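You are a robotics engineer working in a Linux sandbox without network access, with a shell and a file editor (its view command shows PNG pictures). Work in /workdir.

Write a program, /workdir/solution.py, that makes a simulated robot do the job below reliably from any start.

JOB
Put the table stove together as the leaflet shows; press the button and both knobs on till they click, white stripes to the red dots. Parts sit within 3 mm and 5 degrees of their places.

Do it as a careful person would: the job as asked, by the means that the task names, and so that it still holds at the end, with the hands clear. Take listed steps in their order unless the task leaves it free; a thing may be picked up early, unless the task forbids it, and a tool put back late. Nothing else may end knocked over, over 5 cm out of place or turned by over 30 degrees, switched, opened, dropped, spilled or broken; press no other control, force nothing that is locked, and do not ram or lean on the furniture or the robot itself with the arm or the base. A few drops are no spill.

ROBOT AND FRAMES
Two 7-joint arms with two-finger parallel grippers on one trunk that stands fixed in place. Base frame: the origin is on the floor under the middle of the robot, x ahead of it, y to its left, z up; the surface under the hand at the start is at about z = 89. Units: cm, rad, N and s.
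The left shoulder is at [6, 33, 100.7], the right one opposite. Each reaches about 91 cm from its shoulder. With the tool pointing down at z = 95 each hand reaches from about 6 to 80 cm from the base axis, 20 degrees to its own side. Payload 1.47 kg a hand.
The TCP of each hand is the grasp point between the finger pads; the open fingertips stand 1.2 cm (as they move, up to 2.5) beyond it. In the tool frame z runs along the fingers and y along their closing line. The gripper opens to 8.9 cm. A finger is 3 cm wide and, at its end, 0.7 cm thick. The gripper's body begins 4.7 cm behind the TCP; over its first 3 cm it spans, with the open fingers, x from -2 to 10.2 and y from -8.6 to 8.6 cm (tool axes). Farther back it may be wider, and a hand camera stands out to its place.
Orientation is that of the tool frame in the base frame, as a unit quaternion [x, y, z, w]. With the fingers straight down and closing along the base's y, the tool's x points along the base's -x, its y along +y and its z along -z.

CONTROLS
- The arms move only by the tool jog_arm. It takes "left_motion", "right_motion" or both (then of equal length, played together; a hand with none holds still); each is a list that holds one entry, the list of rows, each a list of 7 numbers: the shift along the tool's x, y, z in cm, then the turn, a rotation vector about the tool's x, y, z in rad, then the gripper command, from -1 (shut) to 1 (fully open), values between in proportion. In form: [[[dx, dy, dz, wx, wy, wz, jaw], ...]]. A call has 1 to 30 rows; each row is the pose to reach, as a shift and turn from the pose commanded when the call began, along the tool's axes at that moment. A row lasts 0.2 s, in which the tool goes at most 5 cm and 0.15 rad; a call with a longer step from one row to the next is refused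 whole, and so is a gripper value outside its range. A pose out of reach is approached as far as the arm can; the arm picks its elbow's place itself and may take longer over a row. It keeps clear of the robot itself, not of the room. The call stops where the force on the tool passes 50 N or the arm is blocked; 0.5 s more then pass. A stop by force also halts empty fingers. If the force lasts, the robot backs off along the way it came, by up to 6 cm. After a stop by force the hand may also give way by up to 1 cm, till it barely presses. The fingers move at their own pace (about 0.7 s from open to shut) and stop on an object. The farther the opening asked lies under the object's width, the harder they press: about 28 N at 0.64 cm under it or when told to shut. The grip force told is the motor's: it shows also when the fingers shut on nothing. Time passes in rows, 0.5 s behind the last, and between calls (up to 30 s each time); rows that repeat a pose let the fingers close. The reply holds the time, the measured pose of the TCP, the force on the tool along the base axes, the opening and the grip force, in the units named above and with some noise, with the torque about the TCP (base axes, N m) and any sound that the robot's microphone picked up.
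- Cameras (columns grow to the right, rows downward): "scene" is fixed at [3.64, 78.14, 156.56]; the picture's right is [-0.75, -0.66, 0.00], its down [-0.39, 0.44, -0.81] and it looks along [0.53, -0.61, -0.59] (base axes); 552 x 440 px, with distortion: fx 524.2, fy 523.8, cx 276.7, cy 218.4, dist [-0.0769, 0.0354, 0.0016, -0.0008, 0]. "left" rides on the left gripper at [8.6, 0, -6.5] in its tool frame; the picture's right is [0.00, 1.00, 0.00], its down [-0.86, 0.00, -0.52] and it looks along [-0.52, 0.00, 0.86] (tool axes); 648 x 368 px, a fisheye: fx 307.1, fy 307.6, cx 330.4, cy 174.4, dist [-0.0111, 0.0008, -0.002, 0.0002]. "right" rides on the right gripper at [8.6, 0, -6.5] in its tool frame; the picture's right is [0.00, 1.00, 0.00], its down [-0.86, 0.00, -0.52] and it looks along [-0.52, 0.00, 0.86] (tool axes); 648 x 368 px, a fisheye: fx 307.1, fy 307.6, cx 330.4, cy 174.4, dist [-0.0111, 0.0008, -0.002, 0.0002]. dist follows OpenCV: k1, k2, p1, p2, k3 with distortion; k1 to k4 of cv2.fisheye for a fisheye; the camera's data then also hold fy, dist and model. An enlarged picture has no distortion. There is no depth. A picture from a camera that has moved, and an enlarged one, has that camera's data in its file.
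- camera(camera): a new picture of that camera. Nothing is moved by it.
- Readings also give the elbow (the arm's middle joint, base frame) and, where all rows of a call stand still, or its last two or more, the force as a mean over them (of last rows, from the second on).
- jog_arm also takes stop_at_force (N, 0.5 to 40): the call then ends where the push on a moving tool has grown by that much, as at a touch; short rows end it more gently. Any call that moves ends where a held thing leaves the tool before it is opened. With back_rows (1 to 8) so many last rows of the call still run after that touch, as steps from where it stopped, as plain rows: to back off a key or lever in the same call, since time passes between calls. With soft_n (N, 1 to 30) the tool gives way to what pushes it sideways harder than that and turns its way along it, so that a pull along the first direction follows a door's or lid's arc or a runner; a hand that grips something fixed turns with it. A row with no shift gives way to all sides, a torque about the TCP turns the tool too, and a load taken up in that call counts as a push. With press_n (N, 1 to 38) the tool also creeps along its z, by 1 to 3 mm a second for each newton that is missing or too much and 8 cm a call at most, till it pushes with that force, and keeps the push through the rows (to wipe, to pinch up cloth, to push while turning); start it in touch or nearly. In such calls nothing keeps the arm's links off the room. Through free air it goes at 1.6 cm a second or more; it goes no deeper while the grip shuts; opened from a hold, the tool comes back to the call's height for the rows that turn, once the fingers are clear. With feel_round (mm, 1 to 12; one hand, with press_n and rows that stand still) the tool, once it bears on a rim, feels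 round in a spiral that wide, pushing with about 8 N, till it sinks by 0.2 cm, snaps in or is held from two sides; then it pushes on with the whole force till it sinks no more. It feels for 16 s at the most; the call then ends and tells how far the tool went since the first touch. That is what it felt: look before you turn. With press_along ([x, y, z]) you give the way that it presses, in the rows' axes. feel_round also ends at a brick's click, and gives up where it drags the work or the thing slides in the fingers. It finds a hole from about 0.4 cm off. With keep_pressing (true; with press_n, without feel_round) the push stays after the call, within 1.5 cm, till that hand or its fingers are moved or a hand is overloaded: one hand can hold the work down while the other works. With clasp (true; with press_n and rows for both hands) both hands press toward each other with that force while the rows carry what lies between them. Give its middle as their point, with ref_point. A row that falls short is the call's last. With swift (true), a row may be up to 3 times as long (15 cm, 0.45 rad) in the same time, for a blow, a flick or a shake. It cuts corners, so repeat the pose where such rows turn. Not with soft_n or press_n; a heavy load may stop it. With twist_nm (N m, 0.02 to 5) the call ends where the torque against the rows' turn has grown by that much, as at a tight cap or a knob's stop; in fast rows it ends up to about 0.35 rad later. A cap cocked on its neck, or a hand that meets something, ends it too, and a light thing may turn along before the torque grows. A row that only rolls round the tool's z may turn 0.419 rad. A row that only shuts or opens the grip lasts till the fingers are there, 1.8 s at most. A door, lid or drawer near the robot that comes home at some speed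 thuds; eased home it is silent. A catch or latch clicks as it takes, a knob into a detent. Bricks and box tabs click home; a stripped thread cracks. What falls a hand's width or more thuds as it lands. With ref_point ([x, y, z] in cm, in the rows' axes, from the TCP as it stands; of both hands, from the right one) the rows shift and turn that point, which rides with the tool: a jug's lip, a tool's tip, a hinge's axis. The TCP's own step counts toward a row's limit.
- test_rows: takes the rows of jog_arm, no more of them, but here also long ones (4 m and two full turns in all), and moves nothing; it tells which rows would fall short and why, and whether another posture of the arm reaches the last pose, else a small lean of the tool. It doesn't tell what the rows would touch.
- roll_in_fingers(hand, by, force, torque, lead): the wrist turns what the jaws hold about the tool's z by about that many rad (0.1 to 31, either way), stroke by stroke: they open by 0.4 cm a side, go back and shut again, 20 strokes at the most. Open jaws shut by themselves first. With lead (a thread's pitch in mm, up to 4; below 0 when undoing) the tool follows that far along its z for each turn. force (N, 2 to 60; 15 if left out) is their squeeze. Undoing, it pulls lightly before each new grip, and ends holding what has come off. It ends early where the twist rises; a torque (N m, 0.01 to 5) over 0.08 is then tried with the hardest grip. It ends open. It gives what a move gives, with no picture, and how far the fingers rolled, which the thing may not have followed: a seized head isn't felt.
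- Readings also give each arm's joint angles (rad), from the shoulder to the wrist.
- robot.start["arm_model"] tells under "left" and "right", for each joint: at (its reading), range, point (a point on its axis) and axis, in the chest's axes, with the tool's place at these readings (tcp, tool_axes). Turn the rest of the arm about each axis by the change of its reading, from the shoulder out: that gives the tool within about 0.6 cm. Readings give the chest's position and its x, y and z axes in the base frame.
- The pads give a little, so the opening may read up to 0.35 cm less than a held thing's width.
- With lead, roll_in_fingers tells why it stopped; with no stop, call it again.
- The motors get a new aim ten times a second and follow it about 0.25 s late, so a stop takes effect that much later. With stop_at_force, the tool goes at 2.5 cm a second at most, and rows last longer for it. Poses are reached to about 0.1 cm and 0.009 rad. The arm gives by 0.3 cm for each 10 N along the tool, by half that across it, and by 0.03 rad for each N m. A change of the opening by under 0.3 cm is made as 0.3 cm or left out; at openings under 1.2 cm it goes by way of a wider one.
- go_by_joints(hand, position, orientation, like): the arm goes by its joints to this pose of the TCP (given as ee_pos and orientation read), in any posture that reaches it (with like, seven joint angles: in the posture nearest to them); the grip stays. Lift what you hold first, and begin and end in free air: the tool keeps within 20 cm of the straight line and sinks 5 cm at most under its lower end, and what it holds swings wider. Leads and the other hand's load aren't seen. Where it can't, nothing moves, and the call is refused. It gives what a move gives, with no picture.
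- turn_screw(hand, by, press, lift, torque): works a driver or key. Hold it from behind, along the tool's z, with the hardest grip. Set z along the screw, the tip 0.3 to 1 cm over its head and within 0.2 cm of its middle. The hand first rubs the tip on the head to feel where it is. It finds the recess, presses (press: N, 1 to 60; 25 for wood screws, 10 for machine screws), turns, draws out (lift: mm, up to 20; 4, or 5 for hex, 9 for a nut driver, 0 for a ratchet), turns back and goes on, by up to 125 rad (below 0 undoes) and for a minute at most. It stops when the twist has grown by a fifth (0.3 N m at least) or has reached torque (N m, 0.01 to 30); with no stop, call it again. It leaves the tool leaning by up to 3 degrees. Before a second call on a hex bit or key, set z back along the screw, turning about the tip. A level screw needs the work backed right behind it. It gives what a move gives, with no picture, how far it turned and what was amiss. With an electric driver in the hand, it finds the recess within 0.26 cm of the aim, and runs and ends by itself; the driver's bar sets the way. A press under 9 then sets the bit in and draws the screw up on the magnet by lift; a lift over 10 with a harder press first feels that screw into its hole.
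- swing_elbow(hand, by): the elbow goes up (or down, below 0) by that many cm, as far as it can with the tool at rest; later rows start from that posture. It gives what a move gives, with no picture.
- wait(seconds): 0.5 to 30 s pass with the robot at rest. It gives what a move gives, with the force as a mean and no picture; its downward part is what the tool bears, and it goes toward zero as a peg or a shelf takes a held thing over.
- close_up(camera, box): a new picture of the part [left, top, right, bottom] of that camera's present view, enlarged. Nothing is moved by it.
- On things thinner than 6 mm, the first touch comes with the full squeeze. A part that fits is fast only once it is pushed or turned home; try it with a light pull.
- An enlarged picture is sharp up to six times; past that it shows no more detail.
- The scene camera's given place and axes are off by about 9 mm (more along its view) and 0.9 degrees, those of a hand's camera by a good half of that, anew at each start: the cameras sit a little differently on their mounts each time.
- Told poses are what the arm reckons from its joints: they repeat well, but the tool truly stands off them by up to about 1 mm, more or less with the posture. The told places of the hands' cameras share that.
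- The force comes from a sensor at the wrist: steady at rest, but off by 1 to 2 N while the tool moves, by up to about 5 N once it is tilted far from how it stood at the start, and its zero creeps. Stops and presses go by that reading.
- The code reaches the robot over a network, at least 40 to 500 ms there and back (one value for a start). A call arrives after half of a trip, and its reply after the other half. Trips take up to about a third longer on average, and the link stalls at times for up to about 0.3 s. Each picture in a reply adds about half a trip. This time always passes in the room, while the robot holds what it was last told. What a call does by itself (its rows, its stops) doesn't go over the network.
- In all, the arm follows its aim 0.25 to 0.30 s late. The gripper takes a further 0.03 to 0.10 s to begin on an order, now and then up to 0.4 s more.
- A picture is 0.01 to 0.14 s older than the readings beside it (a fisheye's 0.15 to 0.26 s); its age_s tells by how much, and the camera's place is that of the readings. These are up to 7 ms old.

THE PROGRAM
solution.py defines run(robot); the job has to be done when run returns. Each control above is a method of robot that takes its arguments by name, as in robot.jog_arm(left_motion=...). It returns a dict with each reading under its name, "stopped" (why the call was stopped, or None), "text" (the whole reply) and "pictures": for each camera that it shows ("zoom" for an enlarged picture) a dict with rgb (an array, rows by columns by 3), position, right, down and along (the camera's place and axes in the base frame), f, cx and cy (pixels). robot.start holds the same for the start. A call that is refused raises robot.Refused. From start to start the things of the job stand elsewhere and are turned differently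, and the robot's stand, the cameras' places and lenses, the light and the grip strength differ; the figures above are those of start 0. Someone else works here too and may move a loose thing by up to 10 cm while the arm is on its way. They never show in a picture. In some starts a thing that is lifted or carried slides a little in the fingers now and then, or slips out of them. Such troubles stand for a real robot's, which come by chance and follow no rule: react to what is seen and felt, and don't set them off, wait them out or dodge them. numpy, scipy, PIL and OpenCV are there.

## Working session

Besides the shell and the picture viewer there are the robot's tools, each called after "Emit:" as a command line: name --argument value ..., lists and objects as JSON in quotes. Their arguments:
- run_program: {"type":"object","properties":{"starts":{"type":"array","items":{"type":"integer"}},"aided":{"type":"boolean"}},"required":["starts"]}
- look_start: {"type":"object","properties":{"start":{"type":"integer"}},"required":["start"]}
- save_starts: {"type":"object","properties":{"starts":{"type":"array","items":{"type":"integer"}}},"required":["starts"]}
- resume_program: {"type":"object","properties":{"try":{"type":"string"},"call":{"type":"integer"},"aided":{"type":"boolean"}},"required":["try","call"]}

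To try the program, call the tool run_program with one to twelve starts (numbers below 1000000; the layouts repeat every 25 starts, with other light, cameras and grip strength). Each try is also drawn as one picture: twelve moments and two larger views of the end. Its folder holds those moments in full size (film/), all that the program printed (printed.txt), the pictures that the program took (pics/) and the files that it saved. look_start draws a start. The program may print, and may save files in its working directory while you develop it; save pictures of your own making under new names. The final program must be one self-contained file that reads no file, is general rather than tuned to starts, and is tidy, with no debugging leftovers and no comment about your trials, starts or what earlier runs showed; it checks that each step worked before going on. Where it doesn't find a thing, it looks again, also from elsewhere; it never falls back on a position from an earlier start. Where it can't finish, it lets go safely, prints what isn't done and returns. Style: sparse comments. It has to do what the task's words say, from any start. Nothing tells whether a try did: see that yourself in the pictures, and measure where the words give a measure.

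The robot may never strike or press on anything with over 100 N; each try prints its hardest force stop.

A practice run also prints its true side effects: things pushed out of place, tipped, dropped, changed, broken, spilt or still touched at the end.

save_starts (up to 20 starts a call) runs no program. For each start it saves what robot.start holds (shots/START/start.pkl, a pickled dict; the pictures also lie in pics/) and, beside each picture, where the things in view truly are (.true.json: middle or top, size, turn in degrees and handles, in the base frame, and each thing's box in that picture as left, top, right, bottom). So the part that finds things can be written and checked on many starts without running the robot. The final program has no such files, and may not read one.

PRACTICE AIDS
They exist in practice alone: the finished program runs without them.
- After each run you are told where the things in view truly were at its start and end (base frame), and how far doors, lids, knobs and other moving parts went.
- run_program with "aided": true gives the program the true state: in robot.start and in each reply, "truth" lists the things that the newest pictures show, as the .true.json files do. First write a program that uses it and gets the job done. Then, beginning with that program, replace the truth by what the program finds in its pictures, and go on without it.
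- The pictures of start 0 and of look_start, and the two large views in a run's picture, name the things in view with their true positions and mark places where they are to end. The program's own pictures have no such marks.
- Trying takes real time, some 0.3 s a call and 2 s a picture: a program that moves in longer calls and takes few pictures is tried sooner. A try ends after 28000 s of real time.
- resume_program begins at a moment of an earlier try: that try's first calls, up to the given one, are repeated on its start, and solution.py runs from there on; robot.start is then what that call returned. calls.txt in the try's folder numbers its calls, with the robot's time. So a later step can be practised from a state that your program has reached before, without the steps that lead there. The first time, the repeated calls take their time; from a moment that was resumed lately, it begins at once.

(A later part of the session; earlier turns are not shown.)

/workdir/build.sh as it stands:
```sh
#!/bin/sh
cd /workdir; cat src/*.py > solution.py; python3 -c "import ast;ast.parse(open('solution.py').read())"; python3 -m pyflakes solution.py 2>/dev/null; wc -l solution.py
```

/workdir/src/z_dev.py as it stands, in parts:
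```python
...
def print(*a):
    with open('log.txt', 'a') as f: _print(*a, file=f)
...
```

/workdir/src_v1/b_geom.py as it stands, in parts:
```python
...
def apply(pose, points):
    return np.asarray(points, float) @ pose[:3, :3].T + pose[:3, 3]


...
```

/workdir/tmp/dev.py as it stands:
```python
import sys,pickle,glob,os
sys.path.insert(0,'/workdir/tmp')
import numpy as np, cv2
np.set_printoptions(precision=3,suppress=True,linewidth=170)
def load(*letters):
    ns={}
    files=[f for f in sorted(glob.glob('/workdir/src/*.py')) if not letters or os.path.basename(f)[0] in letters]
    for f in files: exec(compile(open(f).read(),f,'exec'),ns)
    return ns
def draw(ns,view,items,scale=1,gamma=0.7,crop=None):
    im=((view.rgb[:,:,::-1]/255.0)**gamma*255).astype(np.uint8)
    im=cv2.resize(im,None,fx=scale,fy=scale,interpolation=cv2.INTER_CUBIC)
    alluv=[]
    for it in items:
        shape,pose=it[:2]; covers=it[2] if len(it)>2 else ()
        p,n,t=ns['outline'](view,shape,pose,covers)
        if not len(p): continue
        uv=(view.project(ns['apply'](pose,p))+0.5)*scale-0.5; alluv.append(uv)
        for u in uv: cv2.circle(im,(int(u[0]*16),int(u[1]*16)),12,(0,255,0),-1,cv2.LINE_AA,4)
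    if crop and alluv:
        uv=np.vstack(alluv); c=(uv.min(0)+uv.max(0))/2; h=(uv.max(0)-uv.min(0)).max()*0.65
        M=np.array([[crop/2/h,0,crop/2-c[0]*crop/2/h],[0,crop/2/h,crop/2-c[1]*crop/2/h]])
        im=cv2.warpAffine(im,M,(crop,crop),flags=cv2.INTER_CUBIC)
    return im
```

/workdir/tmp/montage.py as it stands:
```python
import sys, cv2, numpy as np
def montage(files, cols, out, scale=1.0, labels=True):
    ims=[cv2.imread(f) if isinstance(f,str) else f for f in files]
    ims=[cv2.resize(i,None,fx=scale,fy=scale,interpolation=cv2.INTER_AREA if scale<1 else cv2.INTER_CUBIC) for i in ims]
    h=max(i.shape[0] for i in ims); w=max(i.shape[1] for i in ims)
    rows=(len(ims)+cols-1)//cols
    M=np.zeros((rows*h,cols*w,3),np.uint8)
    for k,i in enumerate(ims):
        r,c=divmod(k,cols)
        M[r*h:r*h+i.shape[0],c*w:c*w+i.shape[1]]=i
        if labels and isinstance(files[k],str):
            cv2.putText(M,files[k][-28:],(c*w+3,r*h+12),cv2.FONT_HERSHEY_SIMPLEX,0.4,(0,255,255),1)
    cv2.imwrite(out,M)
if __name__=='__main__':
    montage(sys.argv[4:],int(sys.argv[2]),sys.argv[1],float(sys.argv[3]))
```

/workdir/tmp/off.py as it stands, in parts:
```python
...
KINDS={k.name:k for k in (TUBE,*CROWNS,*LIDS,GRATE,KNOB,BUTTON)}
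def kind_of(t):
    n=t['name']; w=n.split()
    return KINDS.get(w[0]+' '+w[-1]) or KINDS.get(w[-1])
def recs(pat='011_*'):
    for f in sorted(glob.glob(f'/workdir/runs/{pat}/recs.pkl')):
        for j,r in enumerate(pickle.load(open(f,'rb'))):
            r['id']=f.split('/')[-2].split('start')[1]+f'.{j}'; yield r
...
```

```bash
cd /workdir && cat src/h_job.py src/z_dev.py
```

```text
# ---------------------------------------------------------------- the job


class Trouble(Exception):
    pass


class Step:
    """A part's place in the stove's axes, how high over it the part enters, and whether it clicks on."""

    def __init__(self, kind, side, place, entry=0.0, clicks=False):
        self.kind, self.side, self.seat, self.entry, self.clicks = kind, side, upright(*place), entry, clicks
        self.name = f"{kind.name} on the {'left' if place[1] > 0 else 'right'}"


def leaflet_steps():
    burners = list(zip((1, -1), BURNER_YS, CROWNS, LIDS))
    return ([Step(TUBE, side, (0, y, 0), 1.2) for side, y, _, _ in burners]
            + [Step(crown, side, (0, y, 0), 1.2) for side, y, crown, _ in burners]
            + [Step(lid, side, (0, y, 2.4), 0.6) for side, y, _, lid in burners]
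            + [Step(GRATE, side, (0, y, 0), 0.6) for side, y, _, _ in burners]
            + [Step(KNOB, side, (CONTROLS_X, y, 0), 0.8, clicks=True) for side, y in zip((1, -1), SHAFT_YS)]
            + [Step(BUTTON, -1, (CONTROLS_X, BUTTON_Y, 0), 0.8, clicks=True)])


def grips(kind, pitch):
    """Poses of the tool in the part's axes; a leaning hand takes it near the pads' low corner."""
    slide = min(0.6, 2 * pitch)
    edge = (-kind.offset, 0, kind.tip + (1.5 - slide) * math.tan(pitch))
    grip = tool_pose(edge, math.pi, pitch) @ rigid(shift=(slide, 0, -fingertip(kind.width)))
    return [grip, upright(0, 0, 0, math.pi) @ grip] if kind is KNOB else [grip]


def over_stove(pose):
    return bool(np.all((pose[:2, 3] > STOVE_BODY[:, :2].min(0)) & (pose[:2, 3] < STOVE_BODY[:, :2].max(0))))


def clicked(hand):
    return "snap" in hand.heard or "click" in hand.heard


class Plan:
    """Which hand takes a part, how, where the part lies, and which way round it goes on its seat."""

    def __init__(self, step, hand, grip, part, turn):
        self.step, self.kind, self.hand, self.grip, self.part, self.turn = step, step.kind, hand, grip, part, turn
        self.held = None

    @property
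    def pick(self):
        return self.part @ self.grip

    @property
    def carried(self):
        return self.hand.eye @ self.held

    def tool_for(self, pose):
        return pose @ inv(self.carried) @ self.hand.pose


class Job:
    # Where to look for parts: spots in the stove's axes, as on its left side, and the wrist's turn.
    # At a turn below 0 the camera faces away from the window, whose glare greys the black parts.
    LOOKOUTS = (-5, 33.5, -1.5), (-12, 33.5, 0.0), (-19, 12, -1.5), (-3, 8, -1.5), (-5, 33.5, 1.5), (-3, 8, 0.8)
    # Views of the stove that calibrate a hand's camera: spot, height, wrist's turn, pitch.
    CALIBRATION = ((-5, 6, 15, -1.8, 0.0), (-5, 8, 9, -0.7, 0.35), (-3, 9, 7, 0.0, 0.2),
                   (-7, 5, 12, 0.6, 0.1), (-4, 7, 12, 1.8, 0.15))
    # A free spot on the stove's top that both hands reach.
    RELAY = -12.0, -13.5, 0.0
    # Ways in which a part may have moved in the fingers: across, along, and tipping.
    SLIDES = (0, 0, 0), (0, -0.1, 0.1), (0, -0.4, 0), (0.4, 0, 0), (-0.4, 0, 0)

    def __init__(self, robot):
        self.hands = {hand.side: hand for hand in (Hand(robot, "left"), Hand(robot, "right"))}
        self.busy, self.stove = self.hands[1], upright(60, 0, STOVE_Z)
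        self.todo, self.done, self.doubtful = leaflet_steps(), [], []
        self.loose, self.failed_grips, self.last_seen = [], [], None

    # -- the room

    @property
    def top(self):
        return self.stove[2, 3]

    @property
    def free_height(self):
        return self.top + GRATE.height + 4.5

    def carry_height(self):
        return self.top + 1.2 + max([1.2] + [s.seat[2, 3] + s.kind.height for s in self.done])

    def seat(self, step):
        return self.stove @ step.seat

    def body(self):
        return [apply(self.stove, STOVE_BODY)]

    def mounted(self):
        return [solid for step in self.done for solid in step.kind.shape.placed(self.seat(step))]

    def obstacles(self, beside):
        """The upper rims of all that stands around, but for what is at that pose."""
        things = [(step.kind, self.seat(step)) for step in self.done] + self.loose
        return ([apply(self.stove, top_rims([STOVE_BODY]))]
                + [apply(pose, kind.rims) for kind, pose in things if 1.5 < apart(pose, beside) < 25])

    def move(self, hand, goal, height=None, step=4.0):
        if not hand.travel(goal, self.free_height if height is None else height, step):
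            raise Trouble(f"the {hand.name} hand stopped short: {hand.state['stopped'] or 'out of reach'}")

    def rest(self, hand):
        return tool_pose((46, self.stove[1, 3] + 40 * hand.side, self.top + 17), hand.side * 2.6)

    def use(self, hand, where):
        """Clears the other hand out of the way of work at that pose."""
        other, self.busy = self.hands[-hand.side], hand
        rest, back = self.rest(other), tool_pose((27, 33 * other.side, self.top + 27), other.side * 2.6)
        if apart(other.aim, back) > 3:
            if apart(other.aim, rest) > 3:
                self.move(other, rest)
            if apart(where, rest) < 25:
                if apart(hand.aim, rest) < 32:
                    self.move(hand, self.rest(hand))
                self.move(other, back)
        return hand

    # -- the stove and the cameras

    def find_stove(self, views):
        def best_in(views):
            return best_of([f for view in views for f in search(view, STOVE, STOVE_Z, (60, 0), (25, 32), 3)
                            if f.shown > 0.5])

        found = best_in(views)
        for side, y, turn in ((1, 12, -1.5), (-1, -8, 1.5), (1, 5, 0), (-1, -5, 0)):
            if found.score < 0.8:
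                hand = self.use(self.hands[side], self.stove)
                self.move(hand, hand.above((55, y, STOVE_Z), 20, turn))
                found = best_of([found, best_in([hand.look()])])
        if found.score < 0.65:
            raise Trouble("the stove was not found")
        self.stove = upright(*found.pose[:2, 3], STOVE_Z, yaw_of(found.pose))

    def calibrate(self, hand):
        """Finds how the camera sits on the hand, and where the stove is, from several views of it."""
        seen = []
        for x, y, height, turn, pitch in self.CALIBRATION:
            spot = apply(self.stove, (x, hand.side * y, 0))
            self.move(self.use(hand, self.stove), hand.above(spot, height, hand.side * turn, pitch))
            view = hand.zoom(spot, 12)
            found = best_of([fit([view], STOVE.shape, f.pose, [1, 1, 1, 0.05, 0.05, 0.05], reach=0.4)
                             for f in search(view, STOVE, self.top, self.stove[:2, 3], (3, 3), 2)])
            if found.score > 0.7:
                seen.append((view, found))
        if len(seen) < 3:
            raise Trouble(f"the {hand.name} camera does not see the stove well")

        def misfit(x):
            stove = self.stove @ upright(*x[6:])
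            gaps = [x[:6] / [1, 1, 1, 0.02, 0.02, 0.02], [(stove[2, 3] - STOVE_Z) / 0.05]]
            for view, found in seen:
                lever = np.eye(6)
                lever[:3, 3:] = np.cross(np.eye(3), apply(inv(found.pose), view.eye))
                cov = found.cov + lever @ np.diag([0.03 ** 2] * 3 + [0.001 ** 2] * 3) @ lever.T
                gap = six_of(inv(found.pose) @ view.pose @ inv(view.told @ twist(x[:6])) @ stove)
                gaps.append(np.linalg.solve(np.linalg.cholesky(cov), gap))
            return np.concatenate(gaps)

        x = least_squares(misfit, np.zeros(10), loss="soft_l1", f_scale=2.0).x
        note("calibrated", hand, seen, misfit(x), x)
        if np.sqrt(np.mean(misfit(x) ** 2)) > 4:
            raise Trouble(f"the views of the {hand.name} camera do not agree")
        hand.mount, self.stove = x[:6], self.stove @ upright(*x[6:])

    def prepare(self):
        for views in ([hand.lens for hand in self.hands.values()], [], []):
            try:
                self.find_stove(views)
                for side in (-1, 1):
                    self.calibrate(self.hands[side])
                return
            except Trouble as trouble:
                print(trouble)
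        raise Trouble("the stove could not be measured")

    def sight_stove(self, plan):
        """Takes the stove's place anew, as this hand's camera sees it from over the seat."""
        seat = self.seat(plan.step)
        covers = self.mounted() + plan.kind.shape.placed(plan.carried)
        view = plan.hand.zoom(seat[:3, 3], 12).covered(covers)
        found = fit([view], STOVE.shape, self.stove, [0.15, 0.15, 0.05, 0.002, 0.002, 0.005], 0.4, seat)
        note("stove", plan.step, view, self.stove, found)
        if found.score > 0.7:
            self.stove = level(found.pose @ plan.step.seat) @ inv(plan.step.seat)
            return True
        found = best_of(search(plan.hand.look().covered(covers), STOVE, self.top, self.stove[:2, 3], (11, 11), 3))
        if found.score < 0.7:
            raise Trouble("the stove is not where it was")
        self.stove = upright(*found.pose[:2, 3], self.top, yaw_of(found.pose))
        return False

    # -- finding and taking a part

    def lookouts(self, step):
        spots = [(x, side * y, turn) for side in (step.side, -step.side) for x, y, turn in self.LOOKOUTS]
        if self.last_seen is not None:
            spots.insert(0, (*(inv(self.stove) @ self.last_seen)[:2, 3], -1.5))
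        return spots

    def survey(self, step, x, y, turn):
        """Looks round a spot, notes the loose parts there, and gives the fits of the step's part."""
        spot = self.stove @ upright(x, y, TRAY_Z - STOVE_Z)
        hand = self.use(self.hands[1 if y > 0 else -1], spot)
        self.move(hand, hand.above(spot[:3, 3], 23 if abs(y) > 20 else 26, turn, back=6.5 * bool(turn)))
        view, fits = hand.look(), []
        for kind in dict.fromkeys(s.kind for s in self.todo):
            for found in search(view.covered(self.body()), kind, spot[2, 3] - 0.1, spot[:2, 3] + (5, 0), (30, 25)):
                local = inv(self.stove) @ found.pose
                # The leaflet, with its drawings of the parts, stands behind the stove.
                if over_stove(local) or (kind is not GRATE and local[0, 3] > 15):
                    continue
                if kind is step.kind:
                    fits.append(found)
                if found.score > 0.6:
                    self.loose.append((kind, found.pose))
        if abs(y) < 26:
            view, middle = view.covered(self.mounted()), apply(self.stove, (-3.5, 0, 0))
            fits += [f for z in {0, step.seat[2, 3]} for f in search(view, step.kind, self.top + z, middle, (14, 20), 6)
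                     if all(apart(f.pose, self.seat(s)) > 2 for s in self.done if s.kind is step.kind)]
        note("survey", view, fits)
        return sorted(fits, key=lambda f: -f.score)

    def best_turn(self, hand, kind, pose, grip, height):
        """The best way round to hold the part at that pose: its cost and the turn."""
        rims, best = self.obstacles(pose), (math.inf, None)
        points, firsts = np.vstack(rims), np.cumsum([0] + [len(rim) for rim in rims[:-1]])
        for turn in kind.turns():
            tool = pose @ turn @ grip
            if hand.reaches(tool) and hand.reaches(raised_to(tool, height)):
                gaps = np.minimum.reduceat(gripper_gaps(tool, kind.width + 1.4, points), firsts)
                cost = 0.15 * abs(hand.angles(tool)[0]) + np.sum(3 * np.maximum(0, 1.3 - gaps) ** 2 + 5 * (gaps < 0.15))
                cost += sum(2 * (tool[:3, 1] @ g[:3, 1]) ** 6 for g in self.failed_grips if apart(g, tool) < 3)
                if apart(hand.aim, tool) < 6:
                    cost += 0.3 * angle_between(hand.aim, tool)
                best = min(best, (cost, turn), key=lambda b: b[0])
        return best

    def plan(self, step, pose, hands):
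        kind, best = step.kind, (math.inf, None)
        for hand in hands:
            across = apart(pose, self.rest(self.hands[-hand.side])) < 25
            for pitch in np.arange(0, kind.lean + 0.01, 0.05):
                own = 3 * pitch + 0.3 * (hand is not self.busy) + 1.5 * across
                for grip in grips(kind, pitch) if own < best[0] else ():
                    height = max(self.free_height, self.carry_height() + grip[2, 3])
                    (cost, turn), (more, seat_turn) = (self.best_turn(hand, kind, at, grip, height)
                                                       for at in (pose, self.seat(step)))
                    if own + cost + more < best[0]:
                        best = own + cost + more, Plan(step, hand, grip, pose @ turn, seat_turn)
        return best[1]

    def examine(self, step, pose):
        """Looks closely at a part, from above it and from where it will be taken. Gives a plan or None."""
        kind, views = step.kind, []
        goals = [step] if kind is GRATE else [step, Step(kind, -1, self.RELAY)]

        def plan_for(hands):
            return next(filter(None, (self.plan(goal, pose, hands) for goal in goals)), None)

        plan = plan_for(self.hands.values())
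        for near in (False, True):
            if plan is None:
                return None
            hand = self.use(plan.hand, pose)
            if near:
                hand.set_opening(kind.width + 1.4)
                self.move(hand, shifted(plan.pick, z=kind.height - kind.tip + 2.5), self.passing_height(plan))
            else:
                back = plan.pick[:2, 0] * -4.5
                goal = raised_to(shifted(plan.pick, *back, 6 + kind.radius), self.free_height)
                self.move(hand, hand.within_reach(goal))
            view = hand.zoom(apply(pose, kind.shape.middle), kind.radius + 2.0)
            views.append(view.covered(self.mounted() if over_stove(inv(self.stove) @ pose) else self.body()))
            found = best_of(search(views[-1], kind, pose[2, 3], pose[:2, 3], (2, 2), 2, thorough=True))
            note("examine", kind, views[-1], found)
            if found.score < 0.48 or apart(found.pose, pose) > (0.6 if near else 3):
                self.failed_grips.append(plan.pick)
                return None
            if near:
                tilt = 0.03 if kind is GRATE else 0
                found = fit(views, kind.shape, found.pose, [0.3, 0.3, 0.3, tilt, tilt, 0.1 * bool(kind.period)], 0.25)
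                note("examined", kind, views, found)
            pose = found.pose
            plan = plan_for([hand])
        return plan

    def passing_height(self, plan):
        """How high the hand has to be to turn over the part."""
        return plan.pick[2, 3] + 6 if abs((inv(self.stove) @ plan.part)[1, 3]) > 24 else self.free_height

    def seek(self, step):
        self.loose, tried = [], []
        for least in (0.6, 0.45):
            for lookout in self.lookouts(step):
                for _ in range(3):
                    poses = [f.pose for f in self.survey(step, *lookout)
                             if f.score > least and sum(apart(f.pose, p) < 2 for p in tried) < 2]
                    if not poses:
                        break
                    plan = self.examine(step, poses[0])
                    if plan:
                        return plan
                    tried.append(poses[0])
                    self.clear(self.busy)
        return None

    def take(self, plan):
        hand, kind = plan.hand, plan.kind
        self.last_seen = plan.part
        self.move(hand, shifted(plan.pick, z=kind.height - kind.tip + 0.7), self.passing_height(plan))
        if not hand.go(plan.pick, 0.4, stop_at_force=5) and hand.pose[2, 3] > plan.pick[2, 3] + 0.2:
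            self.failed_grips.append(plan.pick)
            raise Trouble("the fingers met something")
        hand.set_opening(0)
        note("gripped", plan)
        if not hand.holds(kind):
            self.failed_grips.append(plan.pick)
            raise Trouble(f"the grip is {hand.opening:.1f} cm wide")
        plan.held = inv(hand.eye) @ plan.part

    def clear(self, hand):
        """Lifts the empty hand away and opens it."""
        hand.go(hand.within_reach(raised_to(hand.aim, self.free_height)))
        hand.set_opening(FULL_OPENING)

    # -- setting it in place

    def see_held(self, plan):
        """Finds how the part sits in the fingers now."""
        hand, kind = plan.hand, plan.kind
        if not hand.holds(kind):
            raise Trouble("the part slipped")
        view = hand.zoom(apply(plan.carried, kind.shape.middle), kind.radius + 1.0)
        pose, yaw = plan.carried, 0.02 * bool(kind.period)
        axes = pose @ upright(-kind.offset, 0, kind.tip + 0.7)
        found = fit([view], kind.shape, pose, [0.1, 0.1, 0.03, 0.01, 0.02, yaw], 0.15, axes)
        found.score += 0.08
        note("tight", found)
        if found.score < 0.9:
            starts = [axes @ twist([x, 0, z, 0, pitch, 0]) for x, z, pitch in self.SLIDES]
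            found = best_of([found] + [fit([view], kind.shape, start @ inv(axes) @ pose,
                                           [0.3, 0.1, 0.3, 0.01, 0.1, yaw], 0.35, start) for start in starts])
        note("held", hand, kind, view, pose, axes, found)
        if found.score < 0.4:
            raise Trouble("the part is not seen in the fingers")
        plan.held = inv(view.pose) @ found.pose

    def over_seat(self, plan, rise):
        return plan.tool_for(shifted(self.seat(plan.step) @ plan.turn, z=rise))

    def height_of(self, plan):
        return plan.carried[2, 3] - self.seat(plan.step)[2, 3]

    def carry(self, plan):
        hand = plan.hand
        height = self.carry_height() + hand.pose[2, 3] - plan.part[2, 3]
        self.move(hand, raised_to(hand.aim, height), step=2.5)
        self.see_held(plan)
        lifted = plan.tool_for(raised_to(level(plan.carried), self.carry_height()))
        goal = self.over_seat(plan, plan.step.entry + 1.2)
        if lifted[0, 3] > goal[0, 3] + 3:
            self.move(hand, shifted(lifted, x=goal[0, 3] - lifted[0, 3]), height, 2.5)
        self.move(hand, goal, lifted[2, 3], 2.5)

    def align(self, plan):
        hand = plan.hand
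        for _ in range(5):
            self.see_held(plan)
            steady = self.sight_stove(plan)
            goal = self.over_seat(plan, plan.step.entry + 1.2)
            if steady and apart(goal, hand.pose) < 0.4 and angle_between(goal, hand.pose) < 0.04:
                return
            self.move(hand, goal, self.carry_height() + plan.grip[2, 3], 2.5)
        raise Trouble("the part does not keep still in the fingers")

    def lower(self, plan):
        """Lowers the part into its seat and presses it home; tells whether it got there."""
        hand, step = plan.hand, plan.step
        entry, home = self.over_seat(plan, step.entry + 0.35), self.over_seat(plan, -0.15)
        hand.heard = ""
        hand.go(entry, 0.5)
        hand.settle(entry)
        hand.go(home, 0.15, stop_at_force=6)
        note("lowered", step, plan)
        if self.height_of(plan) > 0.3 and hand.holds(plan.kind):
            hand.press(12, feel_round=3)
            note("felt", step, plan)
        if not hand.holds(plan.kind):
            raise Trouble("the part slipped")
        for force in (15, 28, 36) if step.clicks and self.height_of(plan) < 0.5 else ():
            if not clicked(hand):
                hand.press(force)
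                note("pressed", step, plan)
        return clicked(hand) if step.clicks else self.height_of(plan) < 0.3

    def insert(self, plan):
        hand = plan.hand
        for _ in range(3):
            self.align(plan)
            if self.lower(plan):
                return
            # A light pull: a part that stays down is fast, though no click was heard.
            hand.go(hand.aim, 0.5)
            hand.go(shifted(hand.aim, z=1.0), 0.08, stop_at_force=5)
            note("pulled", plan.step, plan)
            if plan.step.clicks and self.height_of(plan) < 0.35:
                return
            self.move(hand, self.over_seat(plan, plan.step.entry + 1.2), step=1.0)
        raise Trouble("the part does not go in")

    def let_go(self, plan):
        hand, kind = plan.hand, plan.kind
        hand.set_opening(max(kind.width + 1.4, hand.opening + 0.8))
        hand.go(shifted(hand.aim, z=kind.height - kind.tip + 2.5), 1.0)

    def abandon(self, plan):
        """Takes a part that is still in the fingers back to where it lay, and lets go."""
        hand = plan.hand
        if plan.held is not None and hand.opening > 0.3:
            hand.travel(shifted(plan.tool_for(plan.part), z=2), self.carry_height() + plan.grip[2, 3] + 1, 2.5)
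            hand.go(shifted(hand.aim, z=-2.6), 0.3, stop_at_force=4)
        if plan.held is not None:
            self.last_seen = plan.carried
        self.let_go(plan)
        self.clear(hand)

    def in_place(self, plan):
        """Whether the part is seen on its seat, from where the hand let go or else from above."""
        hand, kind, seat = plan.hand, plan.kind, self.seat(plan.step)
        hand.set_opening(FULL_OPENING)
        for turn in (None, -1.5, 0.5):
            if turn is not None:
                self.move(hand, hand.above(seat[:3, 3], 12, turn))
            view = hand.zoom(apply(seat, kind.shape.middle), kind.radius + 1.5)
            found = fit([view], kind.shape, seat, [0.1, 0.1, 0.1, 0.03, 0.03, 0.1 * bool(kind.period)], 0.3)
            note("check", plan.step, view, seat, found)
            off = six_of(inv(seat) @ found.pose)
            if found.score > 0.45 and np.linalg.norm(off[:3]) < 0.3 and np.linalg.norm(off[3:]) < math.radians(5):
                return True
        return False

    def do(self, step):
        self.failed_grips, self.last_seen, placed = [], None, False
        for _ in range(7):
            plan = None
            try:
                plan = self.seek(step)
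                if plan is None:
                    break
                placed = False
                self.take(plan)
                self.carry(plan)
                self.insert(plan)
                self.let_go(plan)
                self.last_seen, plan.held, placed = self.seat(plan.step), None, plan.step is step
                if placed and self.in_place(plan):
                    return
                if placed and step.clicks:
                    break
            except Trouble as trouble:
                print(f"{step.name}: {trouble}")
                note("trouble", self.busy)
                if plan is not None:
                    self.abandon(plan)
                self.clear(self.busy)
        if not placed:
            raise Trouble(f"the {step.name} could not be put on")
        self.doubtful.append(step)

    def assemble(self):
        self.prepare()
        while self.todo:
            note("step", self.todo[0])
            self.do(self.todo[0])
            self.done.append(self.todo.pop(0))

    def withdraw(self):
        self.clear(self.busy)
        self.busy.travel(self.rest(self.busy), self.free_height)


def run(robot):
    job = Job(robot)
    for stage in (job.assemble, job.withdraw):
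        try:
            stage()
        except (Trouble, robot.Refused) as trouble:
            print(f"Stopped: {trouble}")
    for step in job.doubtful:
        print(f"Put on, but not seen in its place: {step.name}")
    print("Not done: " + ", ".join(step.name for step in job.todo) if job.todo else "All parts are on.")


import pickle as _pickle, time as _time, traceback as _tb
np.set_printoptions(precision=3, suppress=True, linewidth=200)
_D = dict(n=0, truth={}, job=None, recs=[])
_print = print
def print(*a):
    with open('log.txt', 'a') as f: _print(*a, file=f)
def _draw(view, items, name, crop=False):
    im = ((view.rgb[:, :, ::-1] / 255.0) ** 0.7 * 255).astype(np.uint8)
    k = 2 if view.fisheye else 1
    im = cv2.resize(im, None, fx=k, fy=k, interpolation=cv2.INTER_CUBIC)
    for shape, pose, *rest in items:
        p, n, t, _ = outline(view, shape, pose)
        if len(p):
            uv = (view.project(apply(pose, p)) + 0.5) * k - 0.5
            for u in uv[::1 if view.fisheye else 2]: cv2.circle(im, (int(u[0] * 16), int(u[1] * 16)), 12, (0, 255, 0), -1, cv2.LINE_AA, 4)
            if rest: cv2.putText(im, rest[0], tuple(int(v) for v in uv.mean(0)), 0, 0.5, (0, 255, 255), 1)
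    cv2.putText(im, f"{_D['n']} {name}", (4, 16), 0, 0.6, (0, 255, 255), 2)
    cv2.imwrite(f"dev_{_D['n']:03d}_{name.replace(' ', '_')}.jpg", im)
def _true(kind, pose):
    best = None
    for t in _D.get('last') or []:
        if kind.name.split()[-1] in t['name'] and 'tray' not in t['name']:
            d = np.hypot(*(np.array(t['centre'][:2]) - pose[:2, 3]))
            if best is None or d < best[0]: best = d, t
    if best is None: return ''
    t = best[1]
    return f"TRUE d={np.array(t['centre']) - apply(pose, kind.shape.middle)} yaw {t['yaw'] + 90} tilt {t['tilt']}"
def note(what, *a):
    job = _D['job']
    if what == 'calibrated':
        hand, seen, r, x = a
        print(' calib', hand.name, x[:6], six_of(job.stove @ upright(*x[6:])), [round(f.score, 2) for _, f in seen], 'rms', np.sqrt(np.mean(r[7:].reshape(-1, 6) ** 2, axis=1)).round(1))
    elif what == 'survey':
        view, fits = a
        kind = job.todo[0].kind
        print(' survey', ' '.join(f"{f.score:.2f}({f.pose[0,3]:.1f},{f.pose[1,3]:.1f},{f.pose[2,3]:.1f})" for f in fits if f.score > 0.45))
        _draw(view, [(k.shape, p, k.name) for k, p in job.loose if k is not kind] + [(kind.shape, f.pose, f"{f.score:.2f}") for f in fits if f.score > 0.45], 'survey')
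    elif what == 'examine':
        kind, view, f = a
        print(' examine', round(f.score, 2), None if f.pose is None else f.pose[:3, 3].round(2))
        if f.score < 0.65: _draw(view, [] if f.pose is None else [(kind.shape, f.pose)], 'examine')
    elif what == 'examined':
        kind, views, f = a
        print(' examined', round(f.score, 2), six_of(f.pose), _true(kind, f.pose))
        _draw(views[-1], [(kind.shape, f.pose)], 'examined')
    elif what == 'gripped':
        plan, = a; h = plan.hand; t, l = h.angles(h.pose)
        print(' gripped', h.name, 'w', h.opening, 'F', h.reading('grasp_force'), f'turn {t:.2f} lean {np.linalg.norm(l):.2f}', 'gap', round(gripper_gaps(plan.pick, plan.kind.width + 1.4, np.vstack(job.obstacles(plan.part))).min(), 2))
    elif what == 'tight':
        _D['tight'] = a[0].score
    elif what == 'held':
        hand, kind, view, pose, axes, f = a
        print(' held', round(_D['tight'], 2), round(f.score, 2), six_of(inv(axes) @ f.pose @ inv(pose) @ axes), 'w', hand.opening, _true(kind, f.pose))
        _draw(view, [(kind.shape, f.pose)], 'held')
        _D['recs'].append(_pack(view, what='held', kind=kind.name, pose=pose, axes=axes, found=f.pose, n=_D['n']))
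    elif what == 'stove':
        step, view, old, f = a
        print(' stove', round(f.score, 2), round(f.shown, 2), six_of(inv(old @ step.seat) @ f.pose @ step.seat))
        if f.score < 0.85: _draw(view, [(STOVE.shape, f.pose)], 'stove')
    elif what in ('lowered', 'pressed', 'felt', 'pulled'):
        step, plan = a; hand = plan.hand
        print('', what, plan.carried[:3, 3] - job.seat(step)[:3, 3], 'F', hand.reading('contact_force'), 'w', hand.opening)
    elif what == 'check':
        step, view, seat, f = a
        print(' check', round(f.score, 2), six_of(inv(seat) @ f.pose), _true(step.kind, seat))
        _draw(view, [(step.kind.shape, f.pose)], 'check')
    elif what == 'trouble':
        print('TROUBLE at call', _D['n'], a[0].pose[:3, 3], 'w', a[0].opening)
        job.robot.wait(seconds=2)
        r = job.robot.camera(camera='scene'); a[0].look()
        for t in (r.get('truth') or []) + (_D.get('last') or []):
            if job.todo[0].kind.name.split()[-1] in t['name']: print('      ', t['name'], t['centre'], t['yaw'], t['tilt'])
    elif what == 'step':
        print('STEP', a[0].name, 'call', _D['n'], 't', max(h.state['t'] for h in job.hands.values()))
    else:
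        print(' ', what, *a)
def _pack(view, **more):
    d = {k: v for k, v in view.__dict__.items() if k not in ('smooth', 'rgb')}
    d['png'] = cv2.imencode('.png', view.rgb)[1]
    return dict(view=d, truth=_D.get('last'), **more)
def job_elbow(name):
    return [h for h in _D['job'].hands.values() if h.name == name][0].reading('elbow')
class _Spy:
    def __init__(self, robot): self._r = robot; self.start = robot.start; self.Refused = robot.Refused
    def __getattr__(self, name):
        def call(**kw):
            r = getattr(self._r, name)(**kw); _D['n'] += 1
            if r.get('truth'): _D['last'] = r['truth']
            extra = [l for l in r['text'].split('\n') if l.strip() and not l.startswith(('left_', 'right_', 'chest', 't:', 'right joints allow', 'left joints allow'))]
            extra = [l for l in extra if not l.startswith('stops so far')]
            extra = ['TOUCH' if 'changed by as much as was asked' in l else l for l in extra]
            if name not in ('camera', 'close_up') and (extra or r.get('stopped')): print('    ', _D['n'], name, extra)
            if name == 'swing_elbow' and 0: print('    swing', kw, job_elbow(kw['hand']), '->', r[kw['hand'] + '_elbow'], r[kw['hand'] + '_ee_pos'])
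            if 'right_elbow' in r:
                wall = min(_D['job'].stove[1, 3], 13) - 65
                _D['elbow'] = min(_D.get('elbow', 99), round(r['right_elbow'][1] - wall, 1))
                if r['right_elbow'][1] - wall < 11 and 'right_motion' in kw: print('    ELBOW', _D['n'], r['right_elbow'], r['right_ee_pos'])
            return r
        return call
_Job = Job
class Job(_Job):
    def __init__(self, robot):
        _D['job'] = self
        super().__init__(robot)
_run = run
def run(robot):
    t0 = _time.process_time()
    try: _run(_Spy(robot))
    except Exception: print(_tb.format_exc()); raise
    finally: _pickle.dump(_D['recs'], open('recs.pkl', 'wb')); print('END calls', _D['n'], 'cpu', round(_time.process_time() - t0, 1), 'elbow', _D.get('elbow'))
```

```bash
cd /workdir && cat tmp/ed.py tmp/rep.py tmp/off.py && sed -i 's/job.robot.wait(seconds=2)/a[0].robot.wait(seconds=2)/; s/r = job.robot.camera/r = a[0].robot.camera/' src/z_dev.py && ./build.sh && ls runs | tail -20
```

```text
def sub(f,a,b):
    f='/workdir/src/'+[n for n in __import__('os').listdir('/workdir/src') if n[0]==f][0]
    s=open(f).read(); assert s.count(a)==1,(f,a,s.count(a)); open(f,'w').write(s.replace(a,b))
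"""summarise runs: only the unusual lines"""
import sys,re,numpy as np
def vec(s): return np.array(s.split(),float)
for f in sys.argv[1:]:
    print('==',f); n=''; k=0
    for l in open(f+'/log.txt'):
        l=l.rstrip(); w=l.split(); show=True
        if not w: continue
        V=[vec(v) for v in re.findall(r'\[([-\d\.\se+]+)\]',l)]
        if w[0]=='STEP': n=l[5:].split(' call')[0].replace(' on the ','/'); k=0; show=False
        elif w[0]=='calib': show=V[-1].max()>2.5 or len(V[-1])<5
        elif w[0]=='survey': k+=1; show=k>1
        elif l=='All parts are on.': show=False
        elif w[0]=='examine': show=float(w[1])<0.55
        elif w[0]=='examined': show=float(w[1])<0.6 or (len(V)>1 and abs(V[1]).max()>0.17)
        elif w[0]=='gripped': show=float(w[-1])<0.6 or float(w[5])<20
        elif w[0]=='held':
            g='grate' in n
            show=float(w[2])<0.6 or abs(V[0][[0,2]]).max()>(0.2 if g else 0.13) or abs(V[0][3:]).max()>(0.14 if g else 0.04) or (len(V)>1 and abs(V[1]).max()>0.2)
        elif w[0]=='stove' and w[1][0].isdigit(): show=float(w[1])<0.8 or abs(V[0][:3]).max()>0.2
        elif w[0]=='lowered': show=V[0][2]>0.25
        elif w[0]=='pressed': show=False
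        elif w[0]=='check': show=float(w[1])<0.55 or abs(V[0][:3]).max()>0.16 or abs(V[0][3:]).max()>0.04
        elif re.match(r"\s+\d+ jog_arm \[('TOUCH'|'heard: snap'|, )+\]$",l): show=False
        if show: print('  ',n,'|',l.strip()[:230])
from dev import *
from montage import montage
ns=load(*'abcdefgh'); globals().update({k:v for k,v in ns.items() if not k.startswith('__')})
ns['note']=lambda *a:None
KINDS={k.name:k for k in (TUBE,*CROWNS,*LIDS,GRATE,KNOB,BUTTON)}
def kind_of(t):
    n=t['name']; w=n.split()
    return KINDS.get(w[0]+' '+w[-1]) or KINDS.get(w[-1])
def recs(pat='011_*'):
    for f in sorted(glob.glob(f'/workdir/runs/{pat}/recs.pkl')):
        for j,r in enumerate(pickle.load(open(f,'rb'))):
            r['id']=f.split('/')[-2].split('start')[1]+f'.{j}'; yield r
def view_of(r):
    v=View.__new__(View); d=dict(r['view']); v.rgb=cv2.imdecode(d.pop('png'),1); v.__dict__.update(d)
    v.smooth=cv2.GaussianBlur(v.rgb.astype(np.float32),(0,0),0.8 if v.fisheye else 1.2); return v
def true_pose(t):
    k=kind_of(t); return upright(*t['centre'][:2],t['centre'][2]-k.shape.middle[2],np.radians(t['yaw']+90))
def pic(view,items,name='',crop=None):
    im=((view.rgb[:,:,::-1]/255.0)**0.7*255).astype(np.uint8); k=2 if view.fisheye else 1
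    if crop is not None and view.fisheye: k=5
    im=cv2.resize(im,None,fx=k,fy=k,interpolation=cv2.INTER_CUBIC)
    for shape,pose,*rest in items:
        p=outline(view,shape,pose)[0]
        if len(p):
            uv=(view.project(apply(pose,p))+0.5)*k-0.5
            for u in uv[::1 if view.fisheye else 2]: cv2.circle(im,(int(u[0]*16),int(u[1]*16)),12,(0,255,0),-1,cv2.LINE_AA,4)
            if rest: cv2.putText(im,rest[0],tuple(int(v) for v in uv.mean(0)),0,0.5,(0,255,255),1)
    if crop is not None:
        c=view.project(crop)[0]*k; im=cv2.getRectSubPix(im,(400,400),(float(c[0]),float(c[1])))
    cv2.putText(im,name,(4,22),0,0.8,(0,255,255),2); return im
def sheet(ims,cols,w,out='/workdir/tmp/m.png'):
    ims=[cv2.resize(i,(w,int(w*ims[0].shape[0]/ims[0].shape[1])),interpolation=cv2.INTER_AREA) for i in ims]
    ims+=[np.zeros_like(ims[0])]*(-len(ims)%cols)
    cv2.imwrite(out,np.vstack([np.hstack(ims[i:i+cols]) for i in range(0,len(ims),cols)]))
1291 solution.py
012_start34
012_start35
012_start36
012_start50
012_start53
012_start54
012_start58
013_start33
013_start34
013_start36
013_start54
013_start58
014_start55
014_start56
014_start57
014_start59
014_start60
014_start75
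014_start76
014_start77
```

Emit:
run_program --starts '[8,60,77]' --aided true

```text
start 8: the program ran to its end; ended at 531 s after 360 calls; force stops 0; side effects: none; picture: runs/015_start8/film.png
truly, at the start (base frame, cm): table stove middle [65.5, 4.0, 92.6], turned -90.0 degrees; brass mixing tube middle [51.8, 43.8, 90.5], turned -91.0 degrees; large burner crown middle [59.3, 43.0, 90.9], turned -91.0 degrees; large burner lid middle [59.2, 33.4, 90.1], turned -91.0 degrees; stove grate middle [74.5, 36.6, 91.8], turned -134.0 degrees; brass mixing tube middle [47.5, -26.6, 90.1], turned -86.0 degrees; small burner crown middle [61.8, -26.4, 90.9], turned 89.0 degrees; small burner lid middle [59.5, -33.8, 90.1], turned -90.0 degrees; stove grate middle [77.9, -32.6, 91.8], turned -58.0 degrees; stove knob middle [51.7, 32.8, 90.6], turned -91.0 degrees; stove knob middle [52.0, -34.5, 90.6], turned -90.0 degrees; igniter button middle [52.0, -28.7, 90.1], turned -90.0 degrees
truly, at the end (base frame, cm): table stove middle [65.5, 4.0, 92.6], turned -90.0 degrees; large burner crown middle [67.8, 13.8, 96.5], turned -31.0 degrees; large burner lid middle [67.8, 13.8, 98.1], turned -76.0 degrees; stove grate middle [67.8, 13.8, 97.6], turned 180.0 degrees; small burner crown middle [67.8, -5.8, 96.5], turned 119.0 degrees; small burner lid middle [67.8, -5.8, 98.1], turned -58.0 degrees; stove grate middle [67.8, -5.8, 97.6], turned -90.0 degrees; stove knob middle [55.4, 9.4, 96.2], turned -90.0 degrees; stove knob middle [55.4, -1.4, 96.2], turned -90.0 degrees; igniter button middle [55.4, 18.0, 95.8], turned -45.0 degrees; grey stove parts tray middle [65.2, 38.1, 89.5], turned -91.0 degrees; white stove parts tray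 middle [65.5, -29.0, 89.5], turned -90.0 degrees

start 60: the program ran to its end; ended at 748 s after 378 calls; force stops 0; side effects: none; picture: runs/015_start60/film.png
truly, at the start (base frame, cm): table stove middle [67.2, 8.1, 92.6], turned -93.0 degrees; brass mixing tube middle [51.0, 48.3, 90.5], turned -92.0 degrees; large burner crown middle [58.4, 47.3, 90.9], turned -92.0 degrees; large burner lid middle [64.9, 37.1, 90.1], turned 82.0 degrees; stove grate middle [81.3, 43.1, 91.8], turned 53.0 degrees; brass mixing tube middle [48.0, -11.4, 90.1], turned 60.0 degrees; small burner crown middle [62.6, -20.5, 90.9], turned -146.0 degrees; small burner lid middle [59.0, -32.8, 90.1], turned -85.0 degrees; stove grate middle [78.7, -27.9, 91.8], turned -45.0 degrees; stove knob middle [50.5, 37.3, 90.6], turned -92.0 degrees; stove knob middle [51.6, -34.2, 90.6], turned -85.0 degrees; igniter button middle [51.1, -28.4, 90.1], turned -85.0 degrees
truly, at the end (base frame, cm): table stove middle [67.2, 8.1, 92.6], turned -93.0 degrees; large burner crown middle [70.1, 17.7, 96.5], turned -36.0 degrees; large burner lid middle [70.1, 17.7, 98.1], turned 138.0 degrees; stove grate middle [70.0, 17.7, 97.6], turned -3.0 degrees; small burner crown middle [68.9, -1.9, 96.5], turned -134.0 degrees; small burner lid middle [68.9, -1.8, 98.1], turned -13.0 degrees; stove grate middle [68.8, -1.9, 97.6], turned -93.0 degrees; stove knob middle [57.4, 14.0, 96.2], turned -93.0 degrees; stove knob middle [56.8, 3.3, 96.2], turned -93.0 degrees; igniter button middle [57.9, 22.6, 95.8], turned -43.0 degrees; white stove parts tray middle [64.5, -27.5, 89.5], turned -85.0 degrees; grey stove parts tray middle [64.2, 42.2, 89.5], turned -92.0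 degrees

start 77: the program ran to its end; ended at 616 s after 355 calls; force stops 0; side effects: none; picture: runs/015_start77/film.png
truly, at the start (base frame, cm): table stove middle [58.0, 9.5, 92.6], turned -94.0 degrees; brass mixing tube middle [40.9, 49.6, 90.5], turned -92.0 degrees; large burner crown middle [48.3, 48.6, 90.9], turned -92.0 degrees; large burner lid middle [49.4, 40.3, 90.1], turned 70.0 degrees; stove grate middle [68.3, 40.1, 91.8], turned -96.0 degrees; brass mixing tube middle [43.1, -18.9, 90.5], turned -88.0 degrees; small burner crown middle [49.2, -18.7, 90.9], turned -17.0 degrees; small burner lid middle [50.9, -28.9, 90.1], turned -88.0 degrees; stove grate middle [69.5, -24.6, 91.8], turned 136.0 degrees; stove knob middle [40.4, 38.6, 90.6], turned -92.0 degrees; stove knob middle [43.4, -29.9, 90.6], turned -88.0 degrees; igniter button middle [43.3, -24.1, 90.1], turned -88.0 degrees; white stove parts tray middle [56.8, -23.9, 89.5], turned -88.0 degrees; grey stove parts tray middle [54.1, 43.5, 89.5], turned -92.0 degrees
truly, at the end (base frame, cm): table stove middle [58.0, 9.5, 92.6], turned -94.0 degrees; large burner crown middle [61.1, 19.1, 96.5], turned -52.0 degrees; large burner lid middle [61.1, 19.0, 98.1], turned 36.0 degrees; stove grate middle [61.1, 19.2, 97.6], turned -94.0 degrees; small burner crown middle [59.6, -0.4, 96.5], turned -6.0 degrees; small burner lid middle [59.6, -0.5, 98.1], turned -59.0 degrees; stove grate middle [59.6, -0.5, 97.6], turned 85.0 degrees; stove knob middle [48.3, 15.6, 96.2], turned -94.0 degrees; stove knob middle [47.5, 4.9, 96.2], turned -94.0 degrees; igniter button middle [49.0, 24.2, 95.8], turned -109.0 degrees; grey stove parts tray middle [54.1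, 43.5, 89.5], turned -92.0 degrees; white stove parts tray middle [56.8, -23.9, 89.5], turned -88.0 degrees
```

```bash
cd /workdir && python3 tmp/rep.py runs/015_*
```

```text
== runs/015_start60
   tube/right | examine 0.0 None
   tube/right | survey 0.75(48.3,-2.5,89.3)
   button/left | END calls 378 cpu 32.8 elbow 18.1
== runs/015_start77
   small lid/right | examine 0.0 None
   small lid/right | survey 1.00(56.5,-22.6,89.3) 0.50(33.3,-40.7,89.3) 0.46(33.3,-0.5,89.3)
   button/left | held 1.01 1.01 [-0.02  -0.004  0.03  -0.     0.049  0.   ] w 1.8 TRUE d=[-0.04   0.034 -0.024] yaw -19.0 tilt 3
   button/left | END calls 355 cpu 31.5 elbow 14.4
== runs/015_start8
   small lid/right | examine 0.0 None
   small lid/right | survey 1.00(65.4,-32.7,89.4)
   small lid/right | check 0.47 [ 0.047  0.021 -0.105  0.03  -0.024  0.   ] TRUE d=[-0.011  0.05  -0.083] yaw 32.0 tilt 0
   knob/right | lowered [ 0.012 -0.002  0.579] F [-0.3  0.4  0. ] w 1.2
   knob/right | 325 jog_arm ['the right tool went since the first touch: [-0.03, 0.02, -0.49]', 'stopped in row 8 (right hand): it sank and bears again, or is held from two sides; the commanded pose is now the measured one']
   knob/right | felt [0.012 0.023 0.089] F [0.4 0.  1.5] w 1.2
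   button/left | END calls 360 cpu 30.9 elbow 20.8
```

View /workdir/runs/015_start60/film.png

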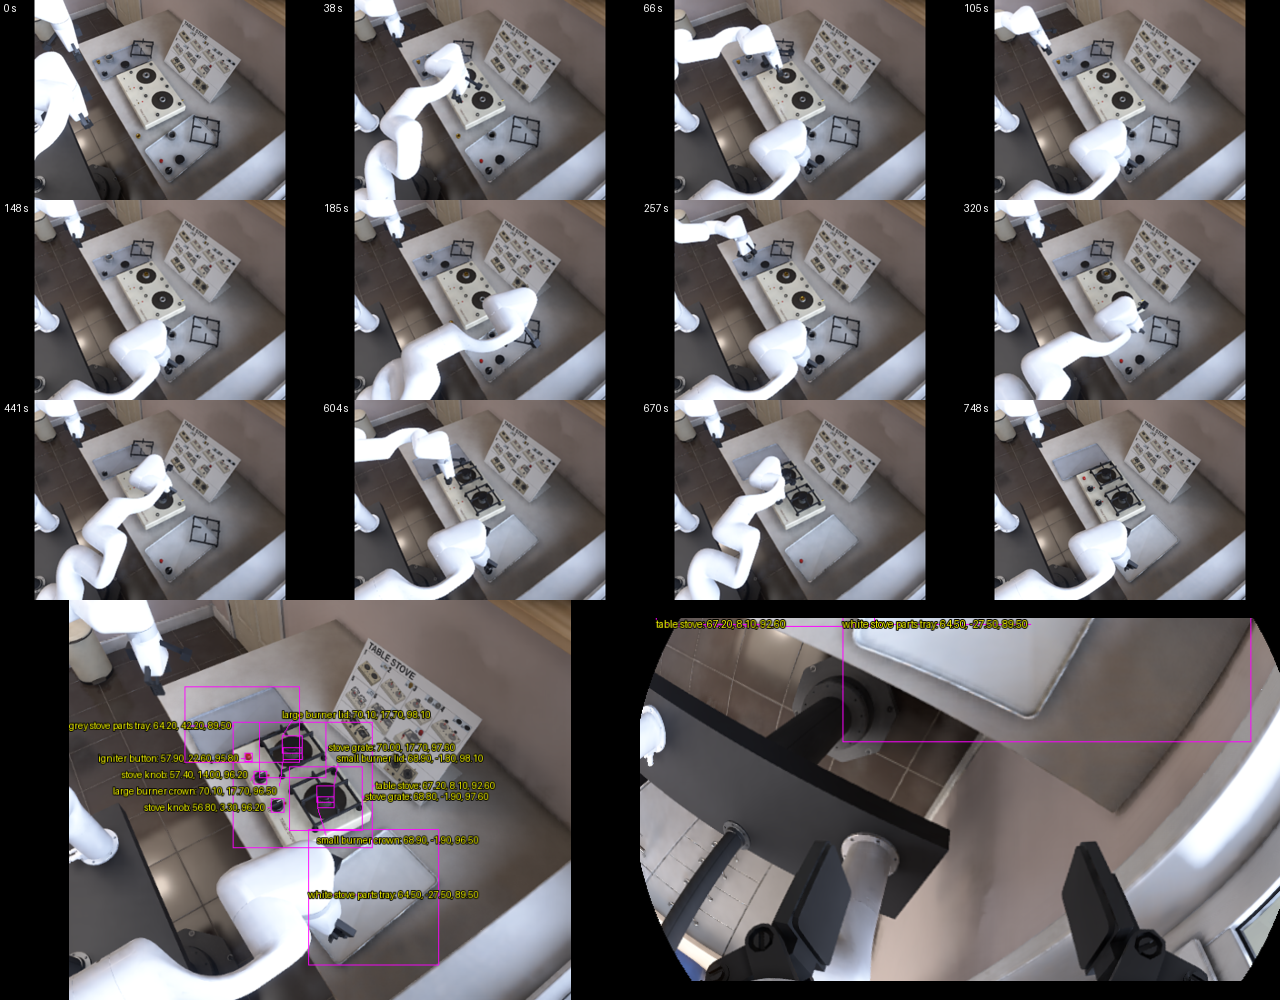

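```bash
cd /workdir && for r in 014_start60 014_start77; do grep -B3 -A3 "left the tool" runs/$r/log.txt | cut -c1-330; tail -3 runs/$r/calls.txt | cut -c1-600; done; grep -l "left the tool" runs/*/log.txt runs/*/printed.txt
```

```text
 examine 0.73 [58.45 47.26 89.42]
 examined 0.95 [58.46  47.247 89.436  0.     0.     0.   ] TRUE d=[-0.06   0.053 -0.036] yaw -2.0 tilt 0
 gripped left w 5.59 F 28.4 turn -1.58 lean 0.09 gap 1.03
     114 jog_arm ['stopped in row 7 (left hand): the held thing left the tool; the commanded pose is now the measured one']
large crown on the left: the left hand stopped short: stopped in row 7 (left hand): the held thing left the tool; the commanded pose is now the measured one
TROUBLE at call 114 [ 58.4   47.32 101.7 ] w 0.0
Traceback (most recent call last):
  File "solution.py", line 1140, in do
--
    ~~~~~~~~~^^^^^^^^^^^^^^^^^^^^^^^^^^^^^^^^^^^^^^^^^^^^^
  File "solution.py", line 787, in move
    raise Trouble(f"the {hand.name} hand stopped short: {hand.state['stopped'] or 'out of reach'}")
<run_path>.Trouble: the left hand stopped short: stopped in row 7 (left hand): the held thing left the tool; the commanded pose is now the measured one

During handling of the above exception, another exception occurred:

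112 221.2 s jog_arm
113 223.0 s jog_arm
114 225.2 s jog_arm
 examine 0.97 [40.91 49.5  89.4 ]
 examined 0.98 [40.937 49.514 89.433  0.     0.     0.   ] TRUE d=[-0.037  0.086 -0.033] yaw -2.0 tilt 0
 gripped left w 2.35 F 27.8 turn 0.08 lean 0.00 gap 1.68
     52 jog_arm ['stopped in row 7 (left hand): the held thing left the tool; the commanded pose is now the measured one']
tube on the left: the left hand stopped short: stopped in row 7 (left hand): the held thing left the tool; the commanded pose is now the measured one
TROUBLE at call 52 [ 40.95  49.51 101.23] w 0.0
Traceback (most recent call last):
  File "solution.py", line 1140, in do
--
    ~~~~~~~~~^^^^^^^^^^^^^^^^^^^^^^^^^^^^^^^^^^^^^^^^^^^^^
  File "solution.py", line 787, in move
    raise Trouble(f"the {hand.name} hand stopped short: {hand.state['stopped'] or 'out of reach'}")
<run_path>.Trouble: the left hand stopped short: stopped in row 7 (left hand): the held thing left the tool; the commanded pose is now the measured one

During handling of the above exception, another exception occurred:

50 89.5 s jog_arm
51 91.2 s jog_arm
52 93.2 s jog_arm
runs/010_start8/log.txt
runs/014_start60/log.txt
runs/014_start77/log.txt
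runs/014_start60/printed.txt
runs/014_start77/printed.txt
```

```bash
cd /workdir && cat > tmp/ev_held.py <<'E'
from off import *
import collections
R=[r for p in ('014_*','015_*') for r in recs(p) if r['what']=='held']
print(len(R))
out=collections.defaultdict(list)
for r in R:
    k=KINDS[r['kind']]; ts=[t for t in r['truth'] or [] if kind_of(t) is k and 'tray' not in t['name']] if 1 else []
    c=apply(r['found'],k.shape.middle)
    if not ts: continue
    t=min(ts,key=lambda t:np.linalg.norm(np.array(t['centre'])-c))
    d=np.array(t['centre'])-c
    if np.linalg.norm(d)>2: continue
    d0=np.array(t['centre'])-apply(r['pose'],k.shape.middle)
    A=r['axes'][:3,:3]
    out[k.name].append(np.concatenate([d@A,d0@A]))
for n,v in out.items():
    v=np.array(v); print(n,len(v),'found mean',v[:,:3].mean(0).round(2),'sd',v[:,:3].std(0).round(2),'max',abs(v[:,:3]).max(0).round(2),'| prior max',abs(v[:,3:]).max(0).round(2))
E
cd tmp && sed -i "s/def kind_of(t):/def kind_of(t):/" off.py && python3 ev_held.py
```

```text
207
tube 40 found mean [-0.02 -0.01 -0.02] sd [0.05 0.05 0.04] max [0.2  0.14 0.11] | prior max [0.19 0.14 0.13]
large crown 18 found mean [-0.03 -0.01 -0.02] sd [0.06 0.06 0.04] max [0.2  0.13 0.09] | prior max [0.19 0.13 0.09]
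small crown 18 found mean [-0.02 -0.   -0.02] sd [0.04 0.05 0.03] max [0.09 0.1  0.07] | prior max [0.1  0.09 0.07]
large lid 18 found mean [-0.02  0.01 -0.02] sd [0.06 0.09 0.04] max [0.17 0.18 0.08] | prior max [0.17 0.18 0.08]
small lid 18 found mean [ 0.    0.   -0.01] sd [0.04 0.04 0.03] max [0.07 0.1  0.07] | prior max [0.09 0.12 0.08]
grate 40 found mean [-0.  0.  0.] sd [0.05 0.06 0.04] max [0.14 0.15 0.07] | prior max [0.26 0.14 0.7 ]
knob 36 found mean [-0.02  0.   -0.01] sd [0.08 0.06 0.07] max [0.2  0.16 0.25] | prior max [0.19 0.16 0.45]
button 19 found mean [-0.01 -0.01 -0.01] sd [0.06 0.04 0.04] max [0.15 0.07 0.12] | prior max [0.12 0.11 0.22]
```

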